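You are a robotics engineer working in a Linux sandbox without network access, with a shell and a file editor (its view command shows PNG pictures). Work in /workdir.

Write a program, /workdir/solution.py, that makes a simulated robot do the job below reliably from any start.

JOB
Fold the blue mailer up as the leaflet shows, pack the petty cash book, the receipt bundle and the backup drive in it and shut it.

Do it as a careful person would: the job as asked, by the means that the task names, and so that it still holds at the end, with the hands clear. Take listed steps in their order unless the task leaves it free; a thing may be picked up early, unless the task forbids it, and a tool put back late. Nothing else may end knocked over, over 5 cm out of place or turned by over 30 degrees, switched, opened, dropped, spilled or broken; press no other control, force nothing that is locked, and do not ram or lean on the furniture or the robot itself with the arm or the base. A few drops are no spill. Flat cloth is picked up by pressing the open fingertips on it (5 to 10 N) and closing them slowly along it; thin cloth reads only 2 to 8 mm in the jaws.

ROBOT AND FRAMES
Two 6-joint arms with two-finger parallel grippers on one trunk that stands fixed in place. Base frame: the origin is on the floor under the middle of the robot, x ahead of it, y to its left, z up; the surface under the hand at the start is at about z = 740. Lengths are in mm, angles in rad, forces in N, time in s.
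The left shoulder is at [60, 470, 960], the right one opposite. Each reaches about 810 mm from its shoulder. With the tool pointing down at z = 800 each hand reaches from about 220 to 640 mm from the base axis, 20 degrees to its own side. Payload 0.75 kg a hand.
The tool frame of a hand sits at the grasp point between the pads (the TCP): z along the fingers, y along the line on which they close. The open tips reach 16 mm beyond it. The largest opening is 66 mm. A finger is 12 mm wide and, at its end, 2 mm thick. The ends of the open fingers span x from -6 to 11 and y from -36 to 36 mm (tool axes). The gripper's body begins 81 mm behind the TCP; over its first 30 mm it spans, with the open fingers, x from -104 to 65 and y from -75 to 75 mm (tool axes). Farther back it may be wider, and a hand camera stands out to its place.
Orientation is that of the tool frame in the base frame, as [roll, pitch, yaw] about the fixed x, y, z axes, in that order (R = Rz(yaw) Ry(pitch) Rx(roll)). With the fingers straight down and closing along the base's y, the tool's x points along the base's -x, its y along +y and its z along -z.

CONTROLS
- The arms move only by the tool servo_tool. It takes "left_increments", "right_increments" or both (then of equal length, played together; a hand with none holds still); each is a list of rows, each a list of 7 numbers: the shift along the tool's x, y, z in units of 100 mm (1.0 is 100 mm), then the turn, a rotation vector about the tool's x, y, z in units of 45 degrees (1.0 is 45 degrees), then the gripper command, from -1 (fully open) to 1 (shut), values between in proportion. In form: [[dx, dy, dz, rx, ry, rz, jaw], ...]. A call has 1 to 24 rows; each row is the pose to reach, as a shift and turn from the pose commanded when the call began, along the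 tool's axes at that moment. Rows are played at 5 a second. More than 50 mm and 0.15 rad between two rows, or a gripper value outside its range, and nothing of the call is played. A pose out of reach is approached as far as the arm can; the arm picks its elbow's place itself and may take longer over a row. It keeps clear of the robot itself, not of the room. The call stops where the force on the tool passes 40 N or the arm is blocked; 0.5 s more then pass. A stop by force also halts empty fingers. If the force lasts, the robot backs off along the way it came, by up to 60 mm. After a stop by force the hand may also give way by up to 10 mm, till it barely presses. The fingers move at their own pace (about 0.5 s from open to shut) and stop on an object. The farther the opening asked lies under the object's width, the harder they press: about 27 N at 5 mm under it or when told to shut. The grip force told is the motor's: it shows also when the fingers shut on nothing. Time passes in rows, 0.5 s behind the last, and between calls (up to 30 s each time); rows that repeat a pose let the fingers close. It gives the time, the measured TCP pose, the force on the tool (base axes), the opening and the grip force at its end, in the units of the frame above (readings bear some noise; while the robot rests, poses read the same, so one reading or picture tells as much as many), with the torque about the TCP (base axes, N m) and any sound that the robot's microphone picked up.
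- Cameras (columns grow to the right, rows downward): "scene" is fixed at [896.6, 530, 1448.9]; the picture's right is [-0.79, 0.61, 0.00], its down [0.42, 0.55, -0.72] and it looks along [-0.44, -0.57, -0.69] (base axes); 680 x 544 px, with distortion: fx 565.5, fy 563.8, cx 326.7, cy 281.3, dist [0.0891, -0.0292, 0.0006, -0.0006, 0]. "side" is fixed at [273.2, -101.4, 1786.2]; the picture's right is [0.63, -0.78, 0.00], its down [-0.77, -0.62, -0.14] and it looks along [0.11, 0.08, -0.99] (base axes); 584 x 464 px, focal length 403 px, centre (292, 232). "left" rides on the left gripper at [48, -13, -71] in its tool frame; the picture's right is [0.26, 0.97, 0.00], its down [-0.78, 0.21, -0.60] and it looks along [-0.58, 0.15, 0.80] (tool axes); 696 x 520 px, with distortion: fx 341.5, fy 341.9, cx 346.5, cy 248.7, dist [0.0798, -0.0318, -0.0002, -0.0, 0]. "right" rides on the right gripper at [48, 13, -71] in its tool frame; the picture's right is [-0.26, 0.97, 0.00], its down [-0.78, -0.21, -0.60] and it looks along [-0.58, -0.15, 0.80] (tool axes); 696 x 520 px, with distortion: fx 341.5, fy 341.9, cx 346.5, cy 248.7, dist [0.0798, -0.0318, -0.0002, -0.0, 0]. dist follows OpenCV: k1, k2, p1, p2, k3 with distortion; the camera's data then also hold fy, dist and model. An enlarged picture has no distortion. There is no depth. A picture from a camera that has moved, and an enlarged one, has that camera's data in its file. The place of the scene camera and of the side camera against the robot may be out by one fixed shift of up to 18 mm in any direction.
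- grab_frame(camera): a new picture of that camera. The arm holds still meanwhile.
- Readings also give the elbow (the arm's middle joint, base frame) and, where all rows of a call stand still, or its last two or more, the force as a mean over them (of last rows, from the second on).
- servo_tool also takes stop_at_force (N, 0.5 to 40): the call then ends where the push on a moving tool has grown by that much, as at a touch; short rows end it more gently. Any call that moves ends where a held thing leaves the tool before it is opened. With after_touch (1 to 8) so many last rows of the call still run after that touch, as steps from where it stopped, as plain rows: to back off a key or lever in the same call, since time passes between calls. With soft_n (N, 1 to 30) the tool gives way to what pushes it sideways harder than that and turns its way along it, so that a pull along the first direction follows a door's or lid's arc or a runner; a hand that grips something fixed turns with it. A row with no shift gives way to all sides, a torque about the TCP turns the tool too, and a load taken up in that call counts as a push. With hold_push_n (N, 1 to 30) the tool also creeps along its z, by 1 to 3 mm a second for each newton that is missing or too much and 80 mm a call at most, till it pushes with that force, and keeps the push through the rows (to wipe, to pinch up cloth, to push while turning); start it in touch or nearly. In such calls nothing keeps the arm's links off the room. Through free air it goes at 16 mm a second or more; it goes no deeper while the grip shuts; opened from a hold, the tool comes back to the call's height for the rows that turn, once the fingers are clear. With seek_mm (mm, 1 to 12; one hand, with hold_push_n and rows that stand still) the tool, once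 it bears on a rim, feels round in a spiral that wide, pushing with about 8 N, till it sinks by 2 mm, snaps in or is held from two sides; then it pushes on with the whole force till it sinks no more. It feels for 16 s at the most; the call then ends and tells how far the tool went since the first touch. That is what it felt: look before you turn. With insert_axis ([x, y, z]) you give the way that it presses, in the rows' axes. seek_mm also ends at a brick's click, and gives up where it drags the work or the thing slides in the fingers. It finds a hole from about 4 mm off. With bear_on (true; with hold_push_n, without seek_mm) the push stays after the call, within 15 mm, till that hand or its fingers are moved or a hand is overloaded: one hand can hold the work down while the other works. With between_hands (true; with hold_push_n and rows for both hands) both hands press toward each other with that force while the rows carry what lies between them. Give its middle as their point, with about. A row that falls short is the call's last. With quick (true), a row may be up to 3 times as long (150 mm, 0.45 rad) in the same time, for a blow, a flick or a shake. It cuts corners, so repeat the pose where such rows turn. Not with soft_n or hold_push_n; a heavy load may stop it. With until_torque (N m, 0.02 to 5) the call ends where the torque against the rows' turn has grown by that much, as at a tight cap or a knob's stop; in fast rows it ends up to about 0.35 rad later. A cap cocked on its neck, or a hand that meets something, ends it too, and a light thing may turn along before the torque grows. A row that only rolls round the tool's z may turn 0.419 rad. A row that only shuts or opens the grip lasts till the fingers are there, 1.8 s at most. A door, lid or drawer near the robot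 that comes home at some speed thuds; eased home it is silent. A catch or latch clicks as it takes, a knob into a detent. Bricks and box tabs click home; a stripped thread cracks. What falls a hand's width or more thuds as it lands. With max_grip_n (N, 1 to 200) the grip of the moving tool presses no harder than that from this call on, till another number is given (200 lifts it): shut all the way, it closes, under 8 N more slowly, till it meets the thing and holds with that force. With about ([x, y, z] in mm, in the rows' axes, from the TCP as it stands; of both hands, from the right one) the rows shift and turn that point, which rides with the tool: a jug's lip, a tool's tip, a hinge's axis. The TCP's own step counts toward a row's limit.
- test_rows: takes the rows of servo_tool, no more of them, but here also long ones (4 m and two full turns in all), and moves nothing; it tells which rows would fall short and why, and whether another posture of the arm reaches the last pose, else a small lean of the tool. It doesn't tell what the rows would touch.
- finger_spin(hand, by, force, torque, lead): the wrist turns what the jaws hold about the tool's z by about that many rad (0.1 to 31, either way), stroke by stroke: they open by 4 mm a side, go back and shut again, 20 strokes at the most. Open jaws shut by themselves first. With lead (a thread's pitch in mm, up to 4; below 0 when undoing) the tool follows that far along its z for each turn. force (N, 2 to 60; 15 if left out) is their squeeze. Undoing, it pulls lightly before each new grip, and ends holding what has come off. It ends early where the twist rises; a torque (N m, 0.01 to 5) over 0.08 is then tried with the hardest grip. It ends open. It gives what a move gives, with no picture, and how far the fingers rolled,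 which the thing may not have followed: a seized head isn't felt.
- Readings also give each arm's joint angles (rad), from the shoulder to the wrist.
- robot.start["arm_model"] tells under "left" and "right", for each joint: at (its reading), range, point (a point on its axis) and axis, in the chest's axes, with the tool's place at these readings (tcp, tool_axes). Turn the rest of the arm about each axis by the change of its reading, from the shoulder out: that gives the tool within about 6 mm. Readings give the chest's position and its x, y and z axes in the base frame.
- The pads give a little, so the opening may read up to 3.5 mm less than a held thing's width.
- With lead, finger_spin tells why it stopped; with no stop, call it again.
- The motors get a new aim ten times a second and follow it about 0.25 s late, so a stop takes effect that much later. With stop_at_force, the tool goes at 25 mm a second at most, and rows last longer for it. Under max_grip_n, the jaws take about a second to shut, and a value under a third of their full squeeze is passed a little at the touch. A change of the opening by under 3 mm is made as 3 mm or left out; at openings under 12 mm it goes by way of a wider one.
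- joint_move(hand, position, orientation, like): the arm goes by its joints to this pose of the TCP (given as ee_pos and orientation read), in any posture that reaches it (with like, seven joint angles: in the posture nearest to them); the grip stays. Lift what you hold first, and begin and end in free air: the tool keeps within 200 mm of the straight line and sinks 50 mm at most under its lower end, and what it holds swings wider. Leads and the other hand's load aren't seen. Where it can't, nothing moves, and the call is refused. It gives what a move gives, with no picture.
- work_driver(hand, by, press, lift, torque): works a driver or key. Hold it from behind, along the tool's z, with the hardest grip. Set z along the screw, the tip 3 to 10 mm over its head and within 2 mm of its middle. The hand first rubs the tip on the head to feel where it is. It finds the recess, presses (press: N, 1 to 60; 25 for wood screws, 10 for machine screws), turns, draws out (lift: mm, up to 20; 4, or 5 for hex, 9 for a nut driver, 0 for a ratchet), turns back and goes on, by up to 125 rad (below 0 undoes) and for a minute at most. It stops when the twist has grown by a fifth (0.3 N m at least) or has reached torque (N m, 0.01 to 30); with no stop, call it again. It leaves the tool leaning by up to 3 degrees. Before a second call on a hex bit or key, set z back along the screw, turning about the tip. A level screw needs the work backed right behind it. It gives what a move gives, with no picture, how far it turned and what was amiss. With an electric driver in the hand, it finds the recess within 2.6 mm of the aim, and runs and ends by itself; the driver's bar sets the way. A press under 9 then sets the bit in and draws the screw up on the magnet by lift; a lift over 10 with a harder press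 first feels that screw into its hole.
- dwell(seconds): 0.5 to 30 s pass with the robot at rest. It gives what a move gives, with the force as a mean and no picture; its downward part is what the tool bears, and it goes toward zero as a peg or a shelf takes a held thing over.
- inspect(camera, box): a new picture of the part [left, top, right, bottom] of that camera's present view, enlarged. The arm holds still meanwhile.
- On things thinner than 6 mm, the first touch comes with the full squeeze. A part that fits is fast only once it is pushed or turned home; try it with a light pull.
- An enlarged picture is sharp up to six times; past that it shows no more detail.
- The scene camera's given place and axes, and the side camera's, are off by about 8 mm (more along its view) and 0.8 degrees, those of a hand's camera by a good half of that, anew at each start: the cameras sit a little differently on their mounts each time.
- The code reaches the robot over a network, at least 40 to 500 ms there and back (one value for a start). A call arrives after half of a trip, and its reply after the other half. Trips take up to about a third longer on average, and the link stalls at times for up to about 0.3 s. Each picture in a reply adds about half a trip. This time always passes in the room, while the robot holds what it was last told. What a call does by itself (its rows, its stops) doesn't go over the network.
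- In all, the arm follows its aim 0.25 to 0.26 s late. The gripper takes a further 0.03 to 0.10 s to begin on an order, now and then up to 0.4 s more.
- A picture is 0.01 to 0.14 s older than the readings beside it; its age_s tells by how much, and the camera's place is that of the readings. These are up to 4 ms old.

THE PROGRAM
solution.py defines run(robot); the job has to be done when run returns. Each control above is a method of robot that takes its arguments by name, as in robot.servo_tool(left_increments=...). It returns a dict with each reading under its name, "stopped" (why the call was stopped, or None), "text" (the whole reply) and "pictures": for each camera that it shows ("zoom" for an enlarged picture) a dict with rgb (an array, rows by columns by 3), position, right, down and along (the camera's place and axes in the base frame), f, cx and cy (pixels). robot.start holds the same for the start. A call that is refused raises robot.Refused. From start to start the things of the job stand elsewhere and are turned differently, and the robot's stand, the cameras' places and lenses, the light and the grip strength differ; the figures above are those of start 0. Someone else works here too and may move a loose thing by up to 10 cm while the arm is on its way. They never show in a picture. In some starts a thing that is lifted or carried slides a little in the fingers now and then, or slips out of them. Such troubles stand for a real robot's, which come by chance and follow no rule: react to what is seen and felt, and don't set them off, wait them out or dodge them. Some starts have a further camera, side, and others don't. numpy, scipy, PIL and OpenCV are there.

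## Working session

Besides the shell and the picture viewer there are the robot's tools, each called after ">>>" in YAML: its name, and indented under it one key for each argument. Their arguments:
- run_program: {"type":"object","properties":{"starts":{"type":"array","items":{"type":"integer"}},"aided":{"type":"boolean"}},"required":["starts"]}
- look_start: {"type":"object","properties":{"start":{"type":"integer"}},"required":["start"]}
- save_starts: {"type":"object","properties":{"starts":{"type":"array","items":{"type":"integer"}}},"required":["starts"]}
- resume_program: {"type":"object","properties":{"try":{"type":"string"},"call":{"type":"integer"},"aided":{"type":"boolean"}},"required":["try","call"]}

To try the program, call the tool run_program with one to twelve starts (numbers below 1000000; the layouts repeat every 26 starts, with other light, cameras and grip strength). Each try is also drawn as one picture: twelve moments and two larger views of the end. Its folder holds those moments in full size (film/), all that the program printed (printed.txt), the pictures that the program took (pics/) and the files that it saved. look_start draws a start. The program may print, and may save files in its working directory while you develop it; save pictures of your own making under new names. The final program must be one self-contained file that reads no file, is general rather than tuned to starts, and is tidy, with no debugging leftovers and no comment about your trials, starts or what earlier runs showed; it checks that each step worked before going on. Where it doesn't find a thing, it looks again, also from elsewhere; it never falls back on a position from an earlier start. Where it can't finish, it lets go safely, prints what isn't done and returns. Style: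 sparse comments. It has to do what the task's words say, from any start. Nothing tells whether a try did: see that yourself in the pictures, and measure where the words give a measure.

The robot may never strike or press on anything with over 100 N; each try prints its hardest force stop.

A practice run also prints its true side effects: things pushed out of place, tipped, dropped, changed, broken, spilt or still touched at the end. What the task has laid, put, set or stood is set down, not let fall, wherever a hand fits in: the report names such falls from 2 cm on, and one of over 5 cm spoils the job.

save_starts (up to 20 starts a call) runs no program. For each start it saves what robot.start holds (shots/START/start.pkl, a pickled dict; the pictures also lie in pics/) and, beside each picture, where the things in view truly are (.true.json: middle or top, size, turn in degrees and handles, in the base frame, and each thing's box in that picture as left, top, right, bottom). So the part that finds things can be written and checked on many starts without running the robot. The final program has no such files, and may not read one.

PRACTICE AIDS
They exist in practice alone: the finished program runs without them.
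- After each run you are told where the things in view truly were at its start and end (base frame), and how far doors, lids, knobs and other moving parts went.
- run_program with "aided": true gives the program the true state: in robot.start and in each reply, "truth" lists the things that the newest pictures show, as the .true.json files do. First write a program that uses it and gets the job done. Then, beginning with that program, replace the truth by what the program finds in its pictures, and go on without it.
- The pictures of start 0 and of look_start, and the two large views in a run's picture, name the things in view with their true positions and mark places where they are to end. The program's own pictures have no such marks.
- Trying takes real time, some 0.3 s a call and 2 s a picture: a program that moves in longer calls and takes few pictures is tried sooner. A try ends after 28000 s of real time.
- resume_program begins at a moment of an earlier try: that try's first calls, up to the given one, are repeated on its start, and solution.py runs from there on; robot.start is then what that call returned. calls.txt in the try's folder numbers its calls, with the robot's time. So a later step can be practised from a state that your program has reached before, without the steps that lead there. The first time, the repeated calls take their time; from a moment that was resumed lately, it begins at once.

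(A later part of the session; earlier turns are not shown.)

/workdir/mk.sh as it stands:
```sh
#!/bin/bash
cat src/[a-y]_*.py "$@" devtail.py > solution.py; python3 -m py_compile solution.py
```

```bash
cd /workdir; cat src/e_rig.py src/z_run.py; cat devjob.py e21.py devtail.py
```

```text
# ---------------------------------------------------------------- moving

OPEN, SHUT = -1.0, 1.0
STIFFNESS = vec(170, 330, 230, 65, 100, 10) * 1000


def slack(s, q):
    """How far each joint sags under its command, and how far friction holds it back (rad)."""
    reach = np.linalg.norm(apply(links(s, q)[-1], (0, 0, -130))[:2] - (60, 470 * s)) / 100 - 4
    return (np.radians([0, 1.2 + 0.32 * reach, 0.27, 0, 0.05, 0]),
            np.radians([0.15, 1.05 + 0.12 * reach, 0.4, 0.15, 0.22, 0.16]))


def jaw_for(width):
    return float(np.clip(1 - width / 33, -1, 1))


class Rig:
    """The two arms. Poses are true tool poses; joint offsets and friction are made up for on the way to the motors."""

    def __init__(self, robot):
        self.robot = robot
        self.now = robot.start
        self.error = {h: np.zeros(12) for h in HANDS}
        self.fixed = {c: View(p) for c, p in robot.start['pictures'].items() if c in ('scene', 'side')}
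        self.jaw = {h: OPEN for h in HANDS}
        self.adrift = set(HANDS)  # hands whose commanded pose is known only roughly: at the start and after a stop
        self.clicks = 0
        self.aim, self.goal, self.lean, self.bias, self.load = {}, {}, {}, {}, {}
        for h in HANDS:
            self.sync(h)

    def call(self, control, **arguments):
        try:
            self.now = getattr(self.robot, control)(**arguments)
        except self.robot.Refused as refusal:
            self.goal = {h: self.pose(h) for h in HANDS}
            raise Failed(f'the robot refused: {refusal}') from None
        self.clicks += ''.join(re.findall(r'heard:.*', self.now['text'])).count('click')

    def sync(self, h):
        self.aim[h], self.goal[h] = self.resting_aim(h), self.pose(h)
        self.lean[h], self.bias[h], self.load[h] = np.zeros(6), np.zeros(6), np.zeros(3)

    def resting_aim(self, h):
        """The commanded pose after a stop: the one under which the sagging arm stays where it is."""
        q = self.motors(h)
        return links(SIDE[h], q - slack(SIDE[h], q)[0])[-1]

    def command(self, h, q):
        sag, friction = slack(SIDE[h], q)
        q = q + self.lean[h] * friction - sag + self.bias[h] + self.load[h] @ jacobian(SIDE[h], q)[:3] / STIFFNESS
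        return links(SIDE[h], q - np.radians(self.error[h][:6]))[-1]

    def jump(self, h, T):
        """Goes by the joints; afterwards the commanded pose is known exactly."""
        q = self.solve(h, T, None)
        aim = self.command(h, q)
        self.call('joint_move', hand=h, position=aim[:3, 3].tolist(),
                  orientation=Rotation.from_matrix(aim[:3, :3]).as_euler('xyz').tolist(),
                  like=np.insert(q * joint_signs(SIDE[h]), 2, 0).tolist())
        if self.now['stopped']:
            self.halt(self.now['stopped'])
        self.aim[h], self.goal[h] = aim, T
        self.adrift.discard(h)

    def halt(self, why, hands=HANDS):
        self.adrift.update(hands)
        for h in hands:
            self.sync(h)
        raise Failed(why)

    def reading(self, h):
        return frame(Rotation.from_euler('xyz', self.now[h + '_orientation']).as_matrix(), self.now[h + '_ee_pos'])

    def motors(self, h, T=None):
        q = np.delete(self.now[h + '_joint angles'], 2) * joint_signs(SIDE[h])
        exact = solve_arm(SIDE[h], self.reading(h) if T is None else T, q)
        return exact if exact is not None and np.abs(exact - q).max() < 0.02 else q

    def joints(self, h):
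        return self.motors(h) + np.radians(self.error[h][:6])

    def pose(self, h):
        return links(SIDE[h], self.joints(h))[-1]

    def force(self, h):
        return np.array(self.now[h + '_force'], float)

    def width(self, h):
        return self.now[h + '_gripper_width']

    def send(self, paths, **options):
        """Plays motor poses, {hand: [(pose, jaw), ...]}; goes on where card has only slipped from between the pads."""
        slips = 0
        while any(paths.values()):
            rows = {}
            for h, path in paths.items():
                steps = [(inv(self.aim[h]) @ T, jaw) for T, jaw in path[:24]]
                rows[h + '_increments'] = [[*(D[:3, 3] / 100).tolist(), *(rotvec(D[:3, :3]) / (np.pi / 4)).tolist(), jaw]
                                           for D, jaw in steps]
            self.call('servo_tool', **rows, **options)
            for h, path in paths.items():
                self.aim[h], self.jaw[h] = path[:24][-1]
            stop = self.now['stopped']
            if not stop and 'out of reach' in self.now['text']:
                self.halt('a pose was out of reach', list(paths))
            if not stop:
                paths = {h: path[24:] for h, path in paths.items()}
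                continue
            self.adrift, slips = set(HANDS), slips + 1
            slipped = re.search(r'row (\d+).*held thing left', stop)
            if not slipped or slips > 8:
                self.halt(stop)
            rest = {h: path[int(slipped.group(1)):] or path[-1:] for h, path in paths.items()}
            count = max(map(len, rest.values()))
            rest = {h: rest.get(h) or [(self.aim[h], self.jaw[h])] * count for h in HANDS}
            self.aim = {h: self.resting_aim(h) for h in HANDS}
            paths = self.spread(rest)

    def plan(self, paths, step, by_joints=False):
        """Joint angles and jaw values, row by row, on the way through the given poses."""
        state = {h: (self.goal[h], self.jaw[h], solve_arm(SIDE[h], self.goal[h], self.joints(h))) for h in paths}
        rows = {h: [] for h in paths}
        for i in range(max(map(len, paths.values()))):
            ends, count = {}, 1
            for h, path in paths.items():
                point = path[min(i, len(path) - 1)]
                T, jaw = point if isinstance(point, tuple) else (point, state[h][1])
                ends[h] = (T, jaw, self.solve(h, T, None if by_joints else state[h][2]))
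                D = inv(state[h][0]) @ T
                count = max(count, np.linalg.norm(apply(D, TIP) - TIP) / step,
                            np.linalg.norm(rotvec(D[:3, :3])) / min(0.125, step / 120),
                            np.abs(ends[h][2] - state[h][2]).max() / 0.15 * by_joints)
            count = int(np.ceil(count))
            for h, (T, jaw, end) in ends.items():
                A, before, begin = state[h]
                q = begin
                for t in np.arange(1, count + 1) / count:
                    q = begin + t * (end - begin) if by_joints else self.solve(h, blend(A, T, t), q)
                    rows[h].append((q, float(before + t * (jaw - before))))
                state[h] = (T, jaw, q)
        return rows

    def reaches(self, h, T):
        q = solve_arm(SIDE[h], T)
        return q is not None and in_range(q - np.radians(self.error[h][:6]), 0.04)

    def solve(self, h, T, near):
        q = solve_arm(SIDE[h], T, near)
        if q is None or not in_range(q - np.radians(self.error[h][:6]), 0.015):
            raise Failed(f'the {h} arm cannot reach {np.round(T[:3, 3])}')
        return q

    def drive(self, rows, **options):
        """Plays planned rows, with each motor led by its friction in the way it is to turn."""
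        paths = {}
        for h, path in rows.items():
            at, paths[h] = solve_arm(SIDE[h], self.goal[h], self.joints(h)), []
            for q, jaw in path:
                self.lean[h] = np.clip(self.lean[h] + (q - at) / 0.002, -1, 1)
                self.bias[h] = self.bias[h] * np.exp(-np.abs(q - at).max() / 0.3)
                paths[h].append((self.command(h, q), jaw))
                at = q
            self.goal[h] = links(SIDE[h], at)[-1]
        self.send(self.spread(paths), **options)

    def spread(self, paths):
        """Puts rows in between wherever a step is longer than the robot takes."""
        out, before = {h: [] for h in paths}, dict(self.aim)
        for row in zip(*paths.values()):
            steps = [inv(before[h]) @ T for h, (T, _) in zip(paths, row)]
            n = 1 + int(max(max(np.linalg.norm(D[:3, 3]) / 49, np.linalg.norm(rotvec(D[:3, :3])) / 0.145) for D in steps))
            for h, (T, jaw) in zip(paths, row):
                out[h] += [(blend(before[h], T, (i + 1) / n), jaw) for i in range(n)]
                before[h] = T
        return out

    def move(self, paths, step=30.0, **options):
        """Straight pieces through poses, {hand: [pose or (pose, jaw), ...]}; the hands keep in step."""
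        self.drive(self.plan(paths, step), **options)

    def go(self, h, *path, **options):
        self.move({h: list(path)}, **options)

    def swing(self, paths):
        """Like move, but by the joints: for free air."""
        for h in self.adrift & set(paths):
            self.jump(h, self.goal[h])
        self.drive(self.plan(paths, 40.0, by_joints=True))

    def grip(self, h, jaw, force=200):
        self.send({h: [(self.aim[h], jaw)]}, max_grip_n=force)

    def wait(self, seconds):
        self.call('dwell', seconds=seconds)

    def tip(self, h):
        return apply(self.pose(h), TIP)

    def miss(self, h):
        return self.tip(h) - apply(self.goal[h], TIP)

    def settle(self, *hands, within=1.0, tries=4):
        """Creeps up on the goal joint by joint: a joint that fell short is asked for that much more."""
        for _ in range(tries):
            paths = {}
            for h in hands:
                if np.linalg.norm(self.miss(h)) > within:
                    s, q = SIDE[h], self.joints(h)
                    goal = solve_arm(s, self.goal[h], q)
                    lag = goal - q
                    far = np.abs(lag) * np.linalg.norm(jacobian(s, q)[:3], axis=0) > 0.4 * within
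                    self.bias[h] = np.clip(self.bias[h] + far * lag * np.where(lag * self.lean[h] > 0, 1, 0.5), -0.012, 0.012)
                    self.lean[h] = np.where(far, np.sign(lag), self.lean[h])
                    paths[h] = [(self.command(h, goal), self.jaw[h])]
            if not paths:
                break
            self.send(self.spread(paths))

    def press(self, loads, rows=3):
        """Changes, over some rows, the force that each hand is to bear on its work where it stands."""
        paths = {}
        for h, load in loads.items():
            q, paths[h] = solve_arm(SIDE[h], self.goal[h], self.joints(h)), []
            for self.load[h] in np.linspace(self.load[h], load, rows + 1)[1:]:
                paths[h].append((self.command(h, q), self.jaw[h]))
        self.send(self.spread(paths))

    def relax(self, *hands, lift=0.3):
        """Takes the load off hands that press down, too little for the joints' friction to let them rise."""
        paths = {}
        for h in hands:
            q = self.joints(h)
            rise = np.linalg.lstsq(jacobian(SIDE[h], q), vec(0, 0, 1, 0, 0, 0), rcond=1e-6)[0]
            self.goal[h], self.bias[h], self.load[h] = self.pose(h), np.zeros(6), np.zeros(3)
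            self.lean[h] = lift * np.clip(rise / 0.001, -1, 1)
            paths[h] = [(self.command(h, q), self.jaw[h])]
        self.send(self.spread(paths))

    def view(self, camera, picture):
        view = View(picture)
        if camera in HANDS:
            view.motors = self.motors(camera, view.pose @ inv(MOUNT[SIDE[camera]]))
            view.pose = camera_pose(SIDE[camera], view.motors, self.error[camera])
        else:
            view.pose = self.fixed[camera].pose
        hulls = []
        for h in HANDS:
            hulls += arm_hulls(SIDE[h], self.joints(h), self.width(h))[:2 if h == camera else None]
        hide(view, hulls, 6 if camera in HANDS else 2)
        return view

    def look(self, camera):
        return self.view(camera, self.robot.grab_frame(camera=camera)['pictures'][camera])

    def zoom(self, camera, points):
        """An enlarged picture of the points from a fixed camera."""
        whole = self.fixed[camera]
        px = whole.project(points)
        half = whole.size * min(np.max(np.ptp(px, axis=0) / whole.size), 1) / 2
        middle = np.clip((px.min(0) + px.max(0)) / 2, half, whole.size - half)
        box = np.r_[middle - half, middle + half].round().astype(int).tolist()
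        return self.view(camera, self.robot.inspect(camera=camera, box=box)['pictures']['zoom'])


def run(robot):
    job = Job(robot)
    steps = job.steps()
    for n, (_, step) in enumerate(steps):
        try:
            step()
        except Failed as trouble:
            job.back_off()
            print(f'Stopped: {trouble}. Not done: ' + ', '.join(what for what, _ in steps[n:]) + '.')
            return
    print('The mailer is folded, packed and shut.')


import json, traceback, time
LOCALS=json.load(open('/workdir/locals.json'))
class DevJob(Job):
    gauge=np.zeros(3); helped=0; heard=0
    def fresh(s,since):
        return {k:t for k,t in s.rig.robot.truth.items() if t['n']>=since}
    def true_state(s,since):
        spy=s.rig.robot; tr=s.fresh(since); ang=dict(s.angles); ang.update({spy.NAMES[k]:t['now'] for k,t in tr.items() if 'now' in t})
        if 'blue mailer' not in spy.truth: return s.place,ang,[]
        b=spy.truth['blue mailer']; p0=vec(*b['centre'][:2],wrap(b['yaw']+90)); A,B=[np.zeros(2)],[p0[:2]]
        F=panel_frames(np.eye(4),ang)
        for k,t in tr.items():
            if k in spy.NAMES and PANELS[spy.NAMES[k]][0]=='floor': A.append(apply(F[spy.NAMES[k]],(*LOCALS[k+':pivot'],0))[:2]); B.append(t['pivot'][:2])
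            elif k in spy.NAMES and abs(ang[spy.NAMES[k]])<3 and abs(ang[PANELS[spy.NAMES[k]][0]])<3 and k[-4:] in('wall',' top'): A.append(apply(F[spy.NAMES[k]],(*LOCALS[k+':centre'],0))[:2]); B.append(t['centre'][:2])
        A,B=np.array(A),np.array(B,float)
        x=least_squares(lambda x:np.r_[(A@turn(Z,x[2])[:2,:2].T+x[:2]-B).ravel(),x[2]-p0[2]],p0).x
        return x,ang,[spy.NAMES[k] for k in tr if k in spy.NAMES]
    def say(s,tag,place,ang,hands=(),known=(),extra=''):
        rig=s.rig; spy=rig.robot; b=spy.truth.get('blue mailer',{})
        o=f"{rig.now['time']:.0f} {tag} [{place[0]:.0f} {place[1]:.0f} {place[2]:.1f}]"+(f" TILT{b['tilt']}" if b.get('tilt') else '')+' '
        last=s.__dict__.setdefault('said',dict.fromkeys(CREASES,0)); new={k:v for k,v in ang.items() if abs(v-last[k])>2.5 and k in known}
        o+=' '.join(f'{k}={v:.0f}' for k,v in new.items()); last.update(new)
        for h in hands: o+=f" |{h[0]} p{apply(inv(s.ground()),rig.tip(h)).round().astype(int)} m{rig.miss(h).round().astype(int)} F{rig.force(h).round().astype(int)} w{rig.width(h):.0f}"
        for l in spy.log[min(s.heard,len(spy.log)):]:
            for t in re.findall('heard:.*',l[2]['text']): o+=' ~'+t[:60]
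            if l[2].get('stopped'): o+=' ^'+l[2]['stopped'][11:70]
        s.heard=len(spy.log); s.log(o+extra)
    def log(s,o):
        with open('trace.txt','a') as f: print(o,file=f)
    def snap(s,tag,kind,act):
        rig=s.rig; spy=rig.robot; n=len(spy.log); before=(s.place.copy(),dict(s.angles)); doubts=dict(s.doubts); out=err=None
        try: out=act()
        except Failed as e: err=e
        place,ang,known=s.true_state(n+spy.base)
        spy.obs.append(dict(kind=kind,tag=tag,calls=(n,len(spy.log)),place=place,angles=dict(ang),known=known,gauge=s.gauge,believed=before,doubts=doubts,locked=set(s.locked),
            found=(s.place.copy(),dict(s.angles)),error=dict(rig.error),fixed={c:v.pose for c,v in rig.fixed.items()},goal=dict(rig.goal),truth=s.fresh(n+spy.base),items=dict(s.items)))
        return place,ang,known,out,err,sum(l[0] in('grab_frame','inspect') for l in spy.log[n:])
    def observe(s):
        place,ang,known,_,err,pics=s.snap('obs','observe',lambda:Job.observe(s)); x=f' #{len(s.rig.robot.obs)-1}'+(f' pics{pics}' if pics>4 else '')
        if known:
            e={k:s.angles[k]-ang[k] for k in known if k not in s.locked}
            for k in 'LR':
                if 'inner'+k in e and 'top'+k in e: e['inner'+k]+=e['top'+k]
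                else: e.pop('inner'+k,0)
                e.pop('top'+k,0)
            d=s.place-place-s.gauge
            x+=''.join(f' e.{k}{v:+.0f}' for k,v in e.items() if abs(v)>(2.4 if k in('front','back','lid') else 4))
            if np.any(np.abs(d)>(2.5,2.5,0.8)): x+=f' e.place{d.round(1)}'
            gross=[k for k,v in e.items() if abs(v)>12 and not(k[:4]in('wing','tuck') and ang['lid']>60)]
            if err or gross or np.any(np.abs(d)>(8,8,3)):
                x+=f' VISERR {err or ""}'; s.helped+=1; s.place=place+s.gauge; s.angles.update({k:ang[k] for k in known if k not in s.locked}); s.doubts={}; err=None
        else: place,ang,known=s.place,s.angles,CREASES
        s.say('obs',place,ang,(),known,x)
        if err: raise err
    def note(s,tag,*hands):
        place,ang,known,*_=s.snap(tag,'note',s.views); s.say('  '+tag,place,ang,hands,known,f' #{len(s.rig.robot.obs)-1}')
    def item_errors(s,names):
        tr=s.rig.robot.truth
        return ' '.join(f"{k[0]}{np.round(s.items[k]).astype(int) if k in s.items else None}"+(f"e{np.round([*(s.items[k][:2]-s.gauge[:2]-tr[k]['centre'][:2]),wrap(s.items[k][2]-tr[k]['yaw']-90,180)]).astype(int)} z{tr[k]['centre'][2]:.0f} t{tr[k]['tilt']}" if k in s.items and k in tr else '') for k in names)
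    def locate(s,names):
        *_,missing,err,pics=s.snap('items','items',lambda:Job.locate(s,names))
        s.log(f"{s.rig.now['time']:.0f} items #{len(s.rig.robot.obs)-1} pics{pics} {s.item_errors(names)} {missing or ''}")
        if err: raise err
        tr=s.rig.robot.truth
        for k in names:
            if k in tr and (k in missing or np.abs(s.items[k][:2]-tr[k]['centre'][:2]).max()>25) and tr[k]['centre'][2]<750:
                s.log('VISERR '+k); s.helped+=1; s.items[k]=vec(*tr[k]['centre'][:2],tr[k]['yaw']+90)+s.gauge; missing=[m for m in missing if m!=k]
        return missing
    def take(s,name,side):
        try: return Job.take(s,name,side)
        finally: s.log('    took '+s.item_errors([name]))
    def clear_table(s):
        rig=s.rig
        if s.noside: rig.fixed.pop('side',None)
        place,*_=s.snap('cal','note',s.views); s.gauge=s.place-place; s.log(f"{rig.now['time']:.0f} cal {s.place} gauge {s.gauge} cams {list(rig.fixed)} of {list(rig.robot.start['pictures'])}"); s.mark('cal')
        Job.clear_table(s)
    def see_to(s,what,done,action,settings):
        def act(x):
            s.log(f'> {what} {x}')
            try: action(x)
            except Failed as e:
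                s.log(f"TROUBLE {what} {str(e)[:150]} {' '.join(f'{f.name}:{f.lineno}' for f in traceback.extract_tb(e.__traceback__)[1:4])}"); s.note('trouble',*HANDS); s.troubles=getattr(s,'troubles',0)+1
                if s.troubles>6: raise TimeoutError('too many troubles')
                raise
            if s.rig.now['time']>s.limit: raise TimeoutError('too long')
        Job.see_to(s,what,done,act,settings)
    def mark(s,name):
        spy=s.rig.robot; n=len(spy.log)-1+spy.base
        d={k:v for k,v in s.rig.__dict__.items() if k not in('robot','now','fixed')}
        fx={c:{k:(a if k not in('rgb','blue','hidden','signs') else None) for k,a in v.__dict__.items()} for c,v in s.rig.fixed.items()}
        pickle.dump((n,d,fx,{k:v for k,v in s.__dict__.items() if k!='rig'},spy.truth),open(f'ck_{name}.pkl','wb')); s.log(f'MARK {name} call {n}')
    @classmethod
    def resume(cls,spy,path):
        n,d,fx,j,tr=pickle.load(open('/workdir/runs/'+path,'rb')); spy.base=n; spy.truth={**tr,**spy.truth}
        rig=Rig.__new__(Rig); rig.__dict__.update(d); rig.robot=spy; rig.now=spy.start if 'left_ee_pos' in spy.start else spy.dwell(seconds=0.5); rig.fixed={}
        for c,v in fx.items(): rig.fixed[c]=View.__new__(View); rig.fixed[c].__dict__.update(v)
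        job=cls.__new__(cls); job.__dict__.update(j); job.heard=0; job.rig=rig; return job
    limit=1650; noside=False
    def play(s,first=0,last=9):
        for i,(name,step) in list(enumerate(s.steps()))[first:last+1]:
            s.log(f'== {i} {name}')
            try: step()
            except Exception as e:
                tb=[f'{f.name}:{f.lineno}' for f in traceback.extract_tb(e.__traceback__)][1:]
                o=f"FAIL {name} t={s.rig.now['time']:.0f} {type(e).__name__} {str(e)[:200]} {' '.join(tb[-5:])}"; s.log(o); print(o)
                s.note('failed',*HANDS); s.back_off(); return
            s.mark(str(i))
        o=f"DONE t={s.rig.now['time']:.0f} helped {s.helped}"; s.log(o); print(o)
def experiment(robot):
    job=DevJob(robot); job.noside=int(robot.start['left_ee_pos'][0]*10)%3==0; job.play()


import pickle
class Spy:
    def __init__(s,robot):
        s.r=robot; s.start=robot.start; s.Refused=robot.Refused; s.log=[]; s.truth={}; s.tag=''
        s.note('start',{},robot.start)
    def note(s,name,k,r):
        for t in r.get('truth') or []: s.truth[t['name'].replace('blue mailer ','')]={**t,'n':len(s.log)+s.base}
        d={a:b for a,b in r.items() if a!='pictures'}
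        P={c:{a:(b if a!='rgb' else cv2.imencode('.jpg',np.ascontiguousarray(b),[cv2.IMWRITE_JPEG_QUALITY,98,cv2.IMWRITE_JPEG_SAMPLING_FACTOR,cv2.IMWRITE_JPEG_SAMPLING_FACTOR_444])[1]) for a,b in p.items()} for c,p in r.get('pictures',{}).items()}
        s.log.append((name,k,d,P,s.tag))
    def __getattr__(s,name):
        def f(**k):
            r=getattr(s.r,name)(**k); s.note(name,k,r); return r
        return f
    def mark(s,name,rig,**extra):
        """checkpoint for resume_program"""
        d={k:v for k,v in rig.__dict__.items() if k not in('robot','now')}
        n=len(s.log)-1+s.base
        pickle.dump((n,d,extra,s.truth),open(f'ck_{name}.pkl','wb')); print('MARK',name,'call',n)
    base=0
    NAMES={'front wall':'front','back wall':'back','lid':'lid','tuck flap':'tuck',**{f'{a} {b}':c+a[0].upper() for a in('left','right') for b,c in(('back ear','earB'),('front ear','earF'),('lid wing','wing'),('outer wall','outer'),('wall top','top'),('inner wall','inner'))}}
    def angles(s):
        return {s.NAMES[t['name'][12:]]:t['now'] for t in s.log[-1][2].get('truth',[]) if 'now' in t}
    def tell(s,tag,rig=None,*hands):
        b=s.truth.get('blue mailer',{})
        o=f"{tag} box{b.get('centre')} {b.get('yaw',0)+90} t{b.get('tilt')} "+' '.join(f'{k}={v:.0f}' for k,v in sorted(s.angles().items()) if abs(v)>0.9)
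        for h in hands: o+=f" |{h[0]} miss{rig.miss(h)} F{rig.force(h).round().astype(int)} w{rig.width(h):.0f}"
        print(o)
    def restore(s,path):
        n,d,extra,tr=pickle.load(open('/workdir/runs/'+path,'rb')); s.base=n; s.truth={**tr,**s.truth}
        rig=Rig.__new__(Rig); rig.__dict__.update(d); rig.robot=s; rig.now=s.start if 'left_ee_pos' in s.start else s.dwell(seconds=0.5)
        if 'lean' not in d: rig.lean={h:np.zeros(6) for h in HANDS}; rig.bias={h:np.zeros(6) for h in HANDS}
        if 'load' not in d: rig.load={h:np.zeros(3) for h in HANDS}
        return rig,extra
    def save(s): pickle.dump(s.log,open('log.pkl','wb')); pickle.dump(s.obs,open('obs.pkl','wb'))
    obs=[]
np.set_printoptions(suppress=True,linewidth=200,precision=1)
def run(robot):
    spy=Spy(robot)
    try: experiment(spy)
    except Exception:
        import traceback; print(traceback.format_exc()[-900:])
    finally: spy.save()
```

```bash
cd /workdir; ./mk.sh devjob.py e21.py && echo ok; df -h /workdir | tail -1
```

```text
ok
/dev/vda        252G  6.1G   76G   8% /
```

>>> run_program:
  starts: [44,19,40,60,45,55,56,63,64,65,67,78]
  aided: true

```text
start 44: the program ran to its end; ended at 1176 s after 846 calls; force stops 0; side effects: none; picture: runs/054_start44/film.png
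truly, at the start (base frame, mm): blue mailer middle [313.0, 88.0, 741.0], turned -81.0 degrees; petty cash book middle [623.0, -175.0, 748.0], turned 85.0 degrees; blue mailer inside top [317.0, 89.0, 743.0], turned -81.0 degrees; receipt bundle middle [483.0, -248.0, 748.0], turned -100.0 degrees; backup drive middle [651.0, 291.0, 748.0], turned 111.0 degrees; blue mailer left outer wall middle [291.0, 230.0, 741.0], turned to 0.0 degrees (shut 90.0, open 0.0); blue mailer back wall middle [413.0, 104.0, 741.0], turned to -0.0 degrees (shut 90.0, open 0.0); blue mailer left back ear middle [391.0, 237.0, 741.0], turned to 0.0 degrees (shut 90.0, open 0.0); blue mailer right front ear middle [235.0, -60.0, 741.0], turned to -0.0 degrees (shut 90.0, open 0.0); blue mailer right wall top middle [340.0, -90.0, 741.0], turned to 0.0 degrees (shut 90.0, open 0.0); blue mailer right outer wall middle [335.0, -53.0, 741.0], turned to 0.0 degrees (shut 90.0, open 0.0); blue mailer left wall top middle [285.0, 267.0, 741.0], turned to 0.0 degrees (shut 90.0, open 0.0); blue mailer front wall middle [213.0, 73.0, 741.0], turned to 0.0 degrees (shut 90.0, open 0.0); blue mailer right inner wall middle [346.0, -127.0, 741.0], turned to 0.0 degrees (shut 90.0, open 0.0); blue mailer left front ear middle [193.0, 207.0, 741.0], turned to -0.0 degrees (shut 90.0, open 0.0); blue mailer left inner wall middle [279.0, 304.0, 741.0], turned to 0.0 degrees (shut 90.0, open 0.0)
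truly, at the end (base frame, mm): blue mailer middle [396.0, 2.0, 741.0], turned -85.0 degrees; petty cash book middle [386.0, -12.0, 751.0], turned -176.0 degrees; blue mailer inside top [400.0, 2.0, 743.0], turned -85.0 degrees; receipt bundle middle [387.0, -11.0, 766.0], turned 3.0 degrees; backup drive middle [383.0, 6.0, 781.0], turned 4.0 degrees; blue mailer left wall top middle [388.0, 106.0, 810.0], turned to 93.6 degrees (shut 90.0, open 0.0); blue mailer right wall top middle [405.0, -103.0, 810.0], turned to 93.1 degrees (shut 90.0, open 0.0); blue mailer left front ear middle [351.0, 103.0, 775.0], turned to 89.6 degrees (shut 90.0, open 0.0); blue mailer right front ear middle [368.0, -106.0, 775.0], turned to 89.6 degrees (shut 90.0, open 0.0); blue mailer left lid wing middle [389.0, 97.0, 782.0], turned to 93.7 degrees (shut 90.0, open 0.0); blue mailer left outer wall middle [388.0, 110.0, 776.0], turned to 89.6 degrees (shut 90.0, open 0.0); blue mailer right lid wing middle [404.0, -93.0, 782.0], turned to 93.7 degrees (shut 90.0, open 0.0); blue mailer right outer wall middle [405.0, -107.0, 776.0], turned to 89.6 degrees (shut 90.0, open 0.0); blue mailer left inner wall middle [388.0, 103.0, 776.0], turned to 85.7 degrees (shut 90.0, open 0.0); blue mailer right inner wall middle [405.0, -100.0, 776.0], turned to 86.3 degrees (shut 90.0, open 0.0); blue mailer left back ear middle [424.0, 109.0, 774.0], turned to 89.6 degrees (shut 90.0, open 0.0)
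truly, parts that move: blue mailer left outer wall turns from 90 (shut) to 0 (open) degrees: 0 at the start, 0 to 90.4 on the way, 89.6 at the end; blue mailer back wall turns from 90 (shut) to 0 (open) degrees: -0 at the start, -0 to 151.4 on the way, 91 at the end; blue mailer left back ear turns from 90 (shut) to 0 (open) degrees: 0 at the start, -40.3 to 145.7 on the way, 89.6 at the end; blue mailer right front ear turns from 90 (shut) to 0 (open) degrees: -0 at the start, -52.5 to 145 on the way, 89.6 at the end; blue mailer right wall top turns from 90 (shut) to 0 (open) degrees: 0 at the start, 0 to 99.7 on the way, 93.1 at the end; blue mailer right outer wall turns from 90 (shut) to 0 (open) degrees: 0 at the start, 0 to 90.4 on the way, 89.6 at the end; blue mailer left wall top turns from 90 (shut) to 0 (open) degrees: 0 at the start, 0 to 99.8 on the way, 93.6 at the end; blue mailer front wall turns from 90 (shut) to 0 (open) degrees: 0 at the start, 0 to 153.4 on the way, 89.4 at the end
DONE t=1176 helped 1

start 19: the program ran to its end; ended at 1220 s after 826 calls; force stops 0; side effects: none; picture: runs/054_start19/film.png
truly, at the start (base frame, mm): blue mailer middle [315.0, 145.0, 741.0], turned -77.0 degrees; petty cash book middle [580.0, -102.0, 748.0], turned 166.0 degrees; blue mailer inside top [319.0, 146.0, 743.0], turned -77.0 degrees; receipt bundle middle [429.0, -249.0, 748.0], turned 112.0 degrees; backup drive middle [629.0, 355.0, 748.0], turned -125.0 degrees; blue mailer right front ear middle [249.0, -9.0, 741.0], turned to -0.0 degrees (shut 90.0, open 0.0); blue mailer right wall top middle [356.0, -31.0, 741.0], turned to 0.0 degrees (shut 90.0, open 0.0); blue mailer right inner wall middle [364.0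, -68.0, 741.0], turned to 0.0 degrees (shut 90.0, open 0.0); blue mailer right outer wall middle [348.0, 6.0, 741.0], turned to 0.0 degrees (shut 90.0, open 0.0); blue mailer back wall middle [414.0, 168.0, 741.0], turned to -0.0 degrees (shut 90.0, open 0.0); blue mailer front wall middle [217.0, 122.0, 741.0], turned to 0.0 degrees (shut 90.0, open 0.0); blue mailer left outer wall middle [283.0, 284.0, 741.0], turned to 0.0 degrees (shut 90.0, open 0.0); blue mailer left back ear middle [382.0, 299.0, 741.0], turned to 0.0 degrees (shut 90.0, open 0.0); blue mailer left front ear middle [188.0, 254.0, 741.0], turned to -0.0 degrees (shut 90.0, open 0.0); blue mailer left wall top middle [275.0, 321.0, 741.0], turned to 0.0 degrees (shut 90.0, open 0.0); blue mailer right back ear middle [443.0, 36.0, 741.0], turned to 0.0 degrees (shut 90.0, open 0.0)
truly, at the end (base frame, mm): blue mailer middle [401.0, 2.0, 741.0], turned -87.0 degrees; petty cash book middle [390.0, -8.0, 751.0], turned -176.0 degrees; blue mailer inside top [405.0, 2.0, 743.0], turned -87.0 degrees; receipt bundle middle [394.0, -11.0, 766.0], turned -177.0 degrees; backup drive middle [390.0, 5.0, 781.0], turned -176.0 degrees; blue mailer left wall top middle [396.0, 107.0, 811.0], turned to 87.6 degrees (shut 90.0, open 0.0); blue mailer right wall top middle [406.0, -103.0, 811.0], turned to 88.2 degrees (shut 90.0, open 0.0); blue mailer left front ear middle [359.0, 105.0, 775.0], turned to 89.6 degrees (shut 90.0, open 0.0); blue mailer right front ear middle [369.0, -105.0, 775.0], turned to 89.6 degrees (shut 90.0, open 0.0); blue mailer left lid wing middle [396.0, 97.0, 782.0], turned to 94.2 degrees (shut 90.0, open 0.0); blue mailer left outer wall middle [395.0, 110.0, 776.0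], turned to 89.6 degrees (shut 90.0, open 0.0); blue mailer right lid wing middle [406.0, -95.0, 782.0], turned to 90.8 degrees (shut 90.0, open 0.0); blue mailer left inner wall middle [396.0, 103.0, 777.0], turned to 91.8 degrees (shut 90.0, open 0.0); blue mailer right outer wall middle [406.0, -107.0, 776.0], turned to 89.6 degrees (shut 90.0, open 0.0); blue mailer right inner wall middle [406.0, -99.0, 777.0], turned to 91.2 degrees (shut 90.0, open 0.0); blue mailer left back ear middle [431.0, 109.0, 774.0], turned to 89.6 degrees (shut 90.0, open 0.0)
truly, parts that move: blue mailer right front ear turns from 90 (shut) to 0 (open) degrees: -0 at the start, -51 to 145.3 on the way, 89.6 at the end; blue mailer right wall top turns from 90 (shut) to 0 (open) degrees: 0 at the start, 0 to 98.1 on the way, 88.2 at the end; blue mailer right inner wall turns from 90 (shut) to 0 (open) degrees: 0 at the start, 0 to 111.1 on the way, 91.2 at the end; blue mailer right outer wall turns from 90 (shut) to 0 (open) degrees: 0 at the start, 0 to 90.4 on the way, 89.6 at the end; blue mailer back wall turns from 90 (shut) to 0 (open) degrees: -0 at the start, -0 to 152.1 on the way, 91 at the end; blue mailer front wall turns from 90 (shut) to 0 (open) degrees: 0 at the start, 0 to 153 on the way, 89.3 at the end; blue mailer left outer wall turns from 90 (shut) to 0 (open) degrees: 0 at the start, 0 to 90.4 on the way, 89.6 at the end; blue mailer left back ear turns from 90 (shut) to 0 (open) degrees: 0 at the start, -43.2 to 150.7 on the way, 89.6 at the end
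DONE t=1219 helped 0

start 40: the program ran to its end; ended at 1142 s after 793 calls; force stops 0; side effects: none; picture: runs/054_start40/film.png
truly, at the start (base frame, mm): blue mailer middle [278.0, -8.0, 741.0], turned -72.0 degrees; petty cash book middle [569.0, -243.0, 748.0], turned 74.0 degrees; blue mailer inside top [282.0, -7.0, 743.0], turned -72.0 degrees; receipt bundle middle [438.0, -347.0, 748.0], turned -8.0 degrees; backup drive middle [656.0, 235.0, 748.0], turned -32.0 degrees; blue mailer back wall middle [374.0, 23.0, 741.0], turned to -0.0 degrees (shut 90.0, open 0.0); blue mailer left back ear middle [332.0, 151.0, 741.0], turned to 0.0 degrees (shut 90.0, open 0.0); blue mailer left outer wall middle [234.0, 128.0, 741.0], turned to 0.0 degrees (shut 90.0, open 0.0); blue mailer lid middle [469.0, 53.0, 741.0], turned to 0.0 degrees (shut 90.0, open 0.0); blue mailer left lid wing middle [432.0, 171.0, 741.0], turned to 0.0 degrees (shut 90.0, open 0.0); blue mailer right inner wall middle [345.0, -216.0, 741.0], turned to 0.0 degrees (shut 90.0, open 0.0); blue mailer left wall top middle [223.0, 164.0, 741.0], turned to 0.0 degrees (shut 90.0, open 0.0); blue mailer right wall top middle [334.0, -180.0, 741.0], turned to 0.0 degrees (shut 90.0, open 0.0); blue mailer right outer wall middle [322.0, -144.0, 741.0], turned to 0.0 degrees (shut 90.0, open 0.0); blue mailer right back ear middle [414.0, -106.0, 741.0], turned to 0.0 degrees (shut 90.0, open 0.0); blue mailer left inner wall middle [211.0, 199.0, 741.0], turned to 0.0 degrees (shut 90.0, open 0.0)
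truly, at the end (base frame, mm): blue mailer middle [392.0, -3.0, 741.0], turned -92.0 degrees; petty cash book middle [383.0, -15.0, 751.0], turned -180.0 degrees; blue mailer inside top [396.0, -3.0, 743.0], turned -92.0 degrees; receipt bundle middle [381.0, -18.0, 766.0], turned 0.0 degrees; backup drive middle [378.0, 4.0, 781.0], turned 0.0 degrees; blue mailer left wall top middle [395.0, 102.0, 810.0], turned to 90.8 degrees (shut 90.0, open 0.0); blue mailer right wall top middle [388.0, -108.0, 810.0], turned to 93.6 degrees (shut 90.0, open 0.0); blue mailer right front ear middle [352.0, -107.0, 775.0], turned to 89.6 degrees (shut 90.0, open 0.0); blue mailer left lid wing middle [395.0, 93.0, 782.0], turned to 92.2 degrees (shut 90.0, open 0.0); blue mailer left outer wall middle [395.0, 105.0, 776.0], turned to 89.6 degrees (shut 90.0, open 0.0); blue mailer right lid wing middle [389.0, -99.0, 782.0], turned to 92.9 degrees (shut 90.0, open 0.0); blue mailer left inner wall middle [395.0, 98.0, 776.0], turned to 88.7 degrees (shut 90.0, open 0.0); blue mailer right outer wall middle [388.0, -112.0, 776.0], turned to 89.6 degrees (shut 90.0, open 0.0); blue mailer right inner wall middle [388.0, -104.0, 776.0], turned to 85.8 degrees (shut 90.0, open 0.0); blue mailer left back ear middle [431.0, 101.0, 774.0], turned to 89.6 degrees (shut 90.0, open 0.0); blue mailer right back ear middle [424.0, -109.0, 774.0], turned to 89.6 degrees (shut 90.0, open 0.0)
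truly, parts that move: blue mailer back wall turns from 90 (shut) to 0 (open) degrees: -0 at the start, -0 to 148.7 on the way, 91 at the end; blue mailer left back ear turns from 90 (shut) to 0 (open) degrees: 0 at the start, -29.7 to 147.4 on the way, 89.6 at the end; blue mailer left outer wall turns from 90 (shut) to 0 (open) degrees: 0 at the start, -0.7 to 90.4 on the way, 89.6 at the end; blue mailer lid turns from 90 (shut) to 0 (open) degrees: 0 at the start, -3 to 91.2 on the way, 91 at the end; blue mailer left lid wing turns from 90 (shut) to 0 (open) degrees: 0 at the start, -17.8 to 156.2 on the way, 92.2 at the end; blue mailer right inner wall turns from 90 (shut) to 0 (open) degrees: 0 at the start, 0 to 113.1 on the way, 85.8 at the end; blue mailer left wall top turns from 90 (shut) to 0 (open) degrees: 0 at the start, 0 to 99.9 on the way, 90.8 at the end; blue mailer right wall top turns from 90 (shut) to 0 (open) degrees: 0 at the start, 0 to 98 on the way, 93.6 at the end
Trouble with folding the back wall: the left arm cannot reach [550.  83. 795.]
DONE t=1142 helped 0

start 60: the program ran to its end; ended at 1264 s after 810 calls; force stops 0; side effects: none; picture: runs/054_start60/film.png
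truly, at the start (base frame, mm): blue mailer middle [299.0, -71.0, 741.0], turned -59.0 degrees; petty cash book middle [626.0, -284.0, 748.0], turned 74.0 degrees; blue mailer inside top [302.0, -69.0, 743.0], turned -59.0 degrees; receipt bundle middle [483.0, -341.0, 748.0], turned -127.0 degrees; backup drive middle [607.0, 218.0, 748.0], turned 24.0 degrees; blue mailer left back ear middle [316.0, 96.0, 741.0], turned to 0.0 degrees (shut 90.0, open 0.0); blue mailer right inner wall middle [410.0, -258.0, 741.0], turned to 0.0 degrees (shut 90.0, open 0.0); blue mailer left lid wing middle [410.0, 138.0, 741.0], turned to 0.0 degrees (shut 90.0, open 0.0); blue mailer back wall middle [386.0, -19.0, 741.0], turned to -0.0 degrees (shut 90.0, open 0.0); blue mailer right wall top middle [391.0, -226.0, 741.0], turned to 0.0 degrees (shut 90.0, open 0.0); blue mailer left outer wall middle [226.0, 52.0, 741.0], turned to 0.0 degrees (shut 90.0, open 0.0); blue mailer lid middle [471.0, 31.0, 741.0], turned to 0.0 degrees (shut 90.0, open 0.0); blue mailer right outer wall middle [372.0, -194.0, 741.0], turned to 0.0 degrees (shut 90.0, open 0.0); blue mailer left wall top middle [207.0, 85.0, 741.0], turned to 0.0 degrees (shut 90.0, open 0.0); blue mailer right front ear middle [282.0, -238.0, 741.0], turned to -0.0 degrees (shut 90.0, open 0.0); blue mailer left inner wall middle [188.0, 117.0, 741.0], turned to 0.0 degrees (shut 90.0, open 0.0)
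truly, at the end (base frame, mm): blue mailer middle [394.0, 5.0, 741.0], turned -87.0 degrees; petty cash book middle [447.0, -470.0, 748.0], turned 60.0 degrees; blue mailer inside top [398.0, 6.0, 743.0], turned -87.0 degrees; receipt bundle middle [298.0, -479.0, 748.0], turned -145.0 degrees; backup drive middle [447.0, 422.0, 748.0], turned 36.0 degrees; blue mailer right wall top middle [398.0, -100.0, 810.0], turned to 91.2 degrees (shut 90.0, open 0.0); blue mailer right lid wing middle [466.0, -115.0, 877.0], turned to 1.2 degrees (shut 90.0, open 0.0); blue mailer lid middle [461.0, 8.0, 875.0], turned to 0.4 degrees (shut 90.0, open 0.0); blue mailer right inner wall middle [398.0, -96.0, 776.0], turned to 88.2 degrees (shut 90.0, open 0.0); blue mailer right front ear middle [362.0, -101.0, 775.0], turned to 89.6 degrees (shut 90.0, open 0.0); blue mailer right outer wall middle [399.0, -103.0, 776.0], turned to 89.6 degrees (shut 90.0, open 0.0); blue mailer tuck flap middle [461.0, 8.0, 971.0], turned to 0.0 degrees (shut 90.0, open 0.0); blue mailer right back ear middle [435.0, -98.0, 775.0], turned to 89.6 degrees (shut 90.0, open 0.0); blue mailer front wall middle [327.0, 2.0, 776.0], turned to 89.5 degrees (shut 90.0, open 0.0); blue mailer back wall middle [460.0, 8.0, 776.0], turned to 89.5 degrees (shut 90.0, open 0.0); blue mailer left inner wall middle [388.0, 123.0, 810.0], turned to 81.0 degrees (shut 90.0, open 0.0)
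truly, parts that move: blue mailer left back ear turns from 90 (shut) to 0 (open) degrees: 0 at the start, -29.2 to 147.2 on the way, 87 at the end; blue mailer right inner wall turns from 90 (shut) to 0 (open) degrees: 0 at the start, 0 to 111.3 on the way, 88.2 at the end; blue mailer left lid wing turns from 90 (shut) to 0 (open) degrees: 0 at the start, -22.1 to 42.1 on the way, -16.8 at the end; blue mailer back wall turns from 90 (shut) to 0 (open) degrees: -0 at the start, -0 to 148.6 on the way, 89.5 at the end; blue mailer right wall top turns from 90 (shut) to 0 (open) degrees: 0 at the start, 0 to 99.7 on the way, 91.2 at the end; blue mailer left outer wall turns from 90 (shut) to 0 (open) degrees: 0 at the start, -0.7 to 90.5 on the way, 51.7 at the end; blue mailer lid turns from 90 (shut) to 0 (open) degrees: 0 at the start, -0.1 to 8.1 on the way, 0.4 at the end; blue mailer right outer wall turns from 90 (shut) to 0 (open) degrees: 0 at the start, 0 to 90.4 on the way, 89.6 at the end
FAIL rolling the left side in t=1234 Failed rolling a side wall in did not succeed <lambda>:1841 fold_side:1630 see_to:1931 see_to:1177

start 45: the program ran to its end; ended at 1213 s after 807 calls; force stops 0; side effects: none; picture: runs/054_start45/film.png
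truly, at the start (base frame, mm): blue mailer middle [315.0, 145.0, 741.0], turned -77.0 degrees; petty cash book middle [580.0, -102.0, 748.0], turned 166.0 degrees; blue mailer inside top [319.0, 146.0, 743.0], turned -77.0 degrees; receipt bundle middle [429.0, -249.0, 748.0], turned 113.0 degrees; backup drive middle [629.0, 355.0, 748.0], turned -125.0 degrees; blue mailer left back ear middle [382.0, 299.0, 741.0], turned to 0.0 degrees (shut 90.0, open 0.0); blue mailer left lid wing middle [484.0, 310.0, 741.0], turned to 0.0 degrees (shut 90.0, open 0.0); blue mailer right inner wall middle [364.0, -67.0, 741.0], turned to 0.0 degrees (shut 90.0, open 0.0); blue mailer right wall top middle [356.0, -31.0, 741.0], turned to 0.0 degrees (shut 90.0, open 0.0); blue mailer right outer wall middle [348.0, 6.0, 741.0], turned to 0.0 degrees (shut 90.0, open 0.0); blue mailer right front ear middle [249.0, -9.0, 741.0], turned to -0.0 degrees (shut 90.0, open 0.0); blue mailer left outer wall middle [283.0, 284.0, 741.0], turned to 0.0 degrees (shut 90.0, open 0.0); blue mailer left wall top middle [275.0, 321.0, 741.0], turned to 0.0 degrees (shut 90.0, open 0.0); blue mailer lid middle [511.0, 190.0, 741.0], turned to 0.0 degrees (shut 90.0, open 0.0); blue mailer back wall middle [414.0, 168.0, 741.0], turned to -0.0 degrees (shut 90.0, open 0.0); blue mailer left inner wall middle [266.0, 358.0, 741.0], turned to 0.0 degrees (shut 90.0, open 0.0)
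truly, at the end (base frame, mm): blue mailer middle [400.0, 2.0, 741.0], turned -91.0 degrees; petty cash book middle [391.0, -10.0, 751.0], turned 180.0 degrees; blue mailer inside top [404.0, 2.0, 743.0], turned -91.0 degrees; receipt bundle middle [389.0, -10.0, 766.0], turned -180.0 degrees; backup drive middle [391.0, 13.0, 781.0], turned -180.0 degrees; blue mailer left wall top middle [401.0, 107.0, 810.0], turned to 90.6 degrees (shut 90.0, open 0.0); blue mailer right wall top middle [399.0, -103.0, 811.0], turned to 90.1 degrees (shut 90.0, open 0.0); blue mailer left front ear middle [364.0, 107.0, 775.0], turned to 89.6 degrees (shut 90.0, open 0.0); blue mailer right front ear middle [362.0, -103.0, 775.0], turned to 89.6 degrees (shut 90.0, open 0.0); blue mailer left lid wing middle [401.0, 97.0, 782.0], turned to 93.8 degrees (shut 90.0, open 0.0); blue mailer left outer wall middle [401.0, 110.0, 776.0], turned to 89.6 degrees (shut 90.0, open 0.0); blue mailer left inner wall middle [401.0, 103.0, 776.0], turned to 88.8 degrees (shut 90.0, open 0.0); blue mailer right lid wing middle [399.0, -93.0, 782.0], turned to 93.9 degrees (shut 90.0, open 0.0); blue mailer right outer wall middle [399.0, -107.0, 776.0], turned to 89.6 degrees (shut 90.0, open 0.0); blue mailer right inner wall middle [399.0, -100.0, 776.0], turned to 89.3 degrees (shut 90.0, open 0.0); blue mailer left back ear middle [437.0, 106.0, 774.0], turned to 89.6 degrees (shut 90.0, open 0.0)
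truly, parts that move: blue mailer left back ear turns from 90 (shut) to 0 (open) degrees: 0 at the start, -27.1 to 148.4 on the way, 89.6 at the end; blue mailer left lid wing turns from 90 (shut) to 0 (open) degrees: 0 at the start, -26.5 to 158 on the way, 93.8 at the end; blue mailer right inner wall turns from 90 (shut) to 0 (open) degrees: 0 at the start, 0 to 110.6 on the way, 89.3 at the end; blue mailer right wall top turns from 90 (shut) to 0 (open) degrees: 0 at the start, 0 to 99.6 on the way, 90.1 at the end; blue mailer right outer wall turns from 90 (shut) to 0 (open) degrees: 0 at the start, 0 to 90.4 on the way, 89.6 at the end; blue mailer right front ear turns from 90 (shut) to 0 (open) degrees: -0 at the start, -49.6 to 144.7 on the way, 89.6 at the end; blue mailer left outer wall turns from 90 (shut) to 0 (open) degrees: 0 at the start, -0.1 to 90.4 on the way, 89.6 at the end; blue mailer left wall top turns from 90 (shut) to 0 (open) degrees: 0 at the start, 0 to 98.4 on the way, 90.6 at the end
DONE t=1212 helped 0

start 55: the program ran to its end; ended at 1154 s after 845 calls; force stops 0; side effects: none; picture: runs/054_start55/film.png
truly, at the start (base frame, mm): blue mailer middle [312.0, -56.0, 741.0], turned -57.0 degrees; petty cash book middle [624.0, -260.0, 748.0], turned 1.0 degrees; blue mailer inside top [315.0, -53.0, 743.0], turned -57.0 degrees; receipt bundle middle [436.0, -342.0, 748.0], turned -82.0 degrees; backup drive middle [634.0, 208.0, 748.0], turned 163.0 degrees; blue mailer right outer wall middle [389.0, -176.0, 741.0], turned to 0.0 degrees (shut 90.0, open 0.0); blue mailer right wall top middle [409.0, -208.0, 741.0], turned to 0.0 degrees (shut 90.0, open 0.0); blue mailer right front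 ear middle [300.0, -223.0, 741.0], turned to -0.0 degrees (shut 90.0, open 0.0); blue mailer right inner wall middle [429.0, -239.0, 741.0], turned to 0.0 degrees (shut 90.0, open 0.0); blue mailer left back ear middle [323.0, 112.0, 741.0], turned to 0.0 degrees (shut 90.0, open 0.0); blue mailer back wall middle [397.0, -1.0, 741.0], turned to -0.0 degrees (shut 90.0, open 0.0); blue mailer left outer wall middle [235.0, 65.0, 741.0], turned to 0.0 degrees (shut 90.0, open 0.0); blue mailer left lid wing middle [415.0, 157.0, 741.0], turned to 0.0 degrees (shut 90.0, open 0.0); blue mailer left wall top middle [214.0, 97.0, 741.0], turned to 0.0 degrees (shut 90.0, open 0.0); blue mailer right back ear middle [468.0, -116.0, 741.0], turned to 0.0 degrees (shut 90.0, open 0.0); blue mailer lid middle [481.0, 52.0, 741.0], turned to 0.0 degrees (shut 90.0, open 0.0)
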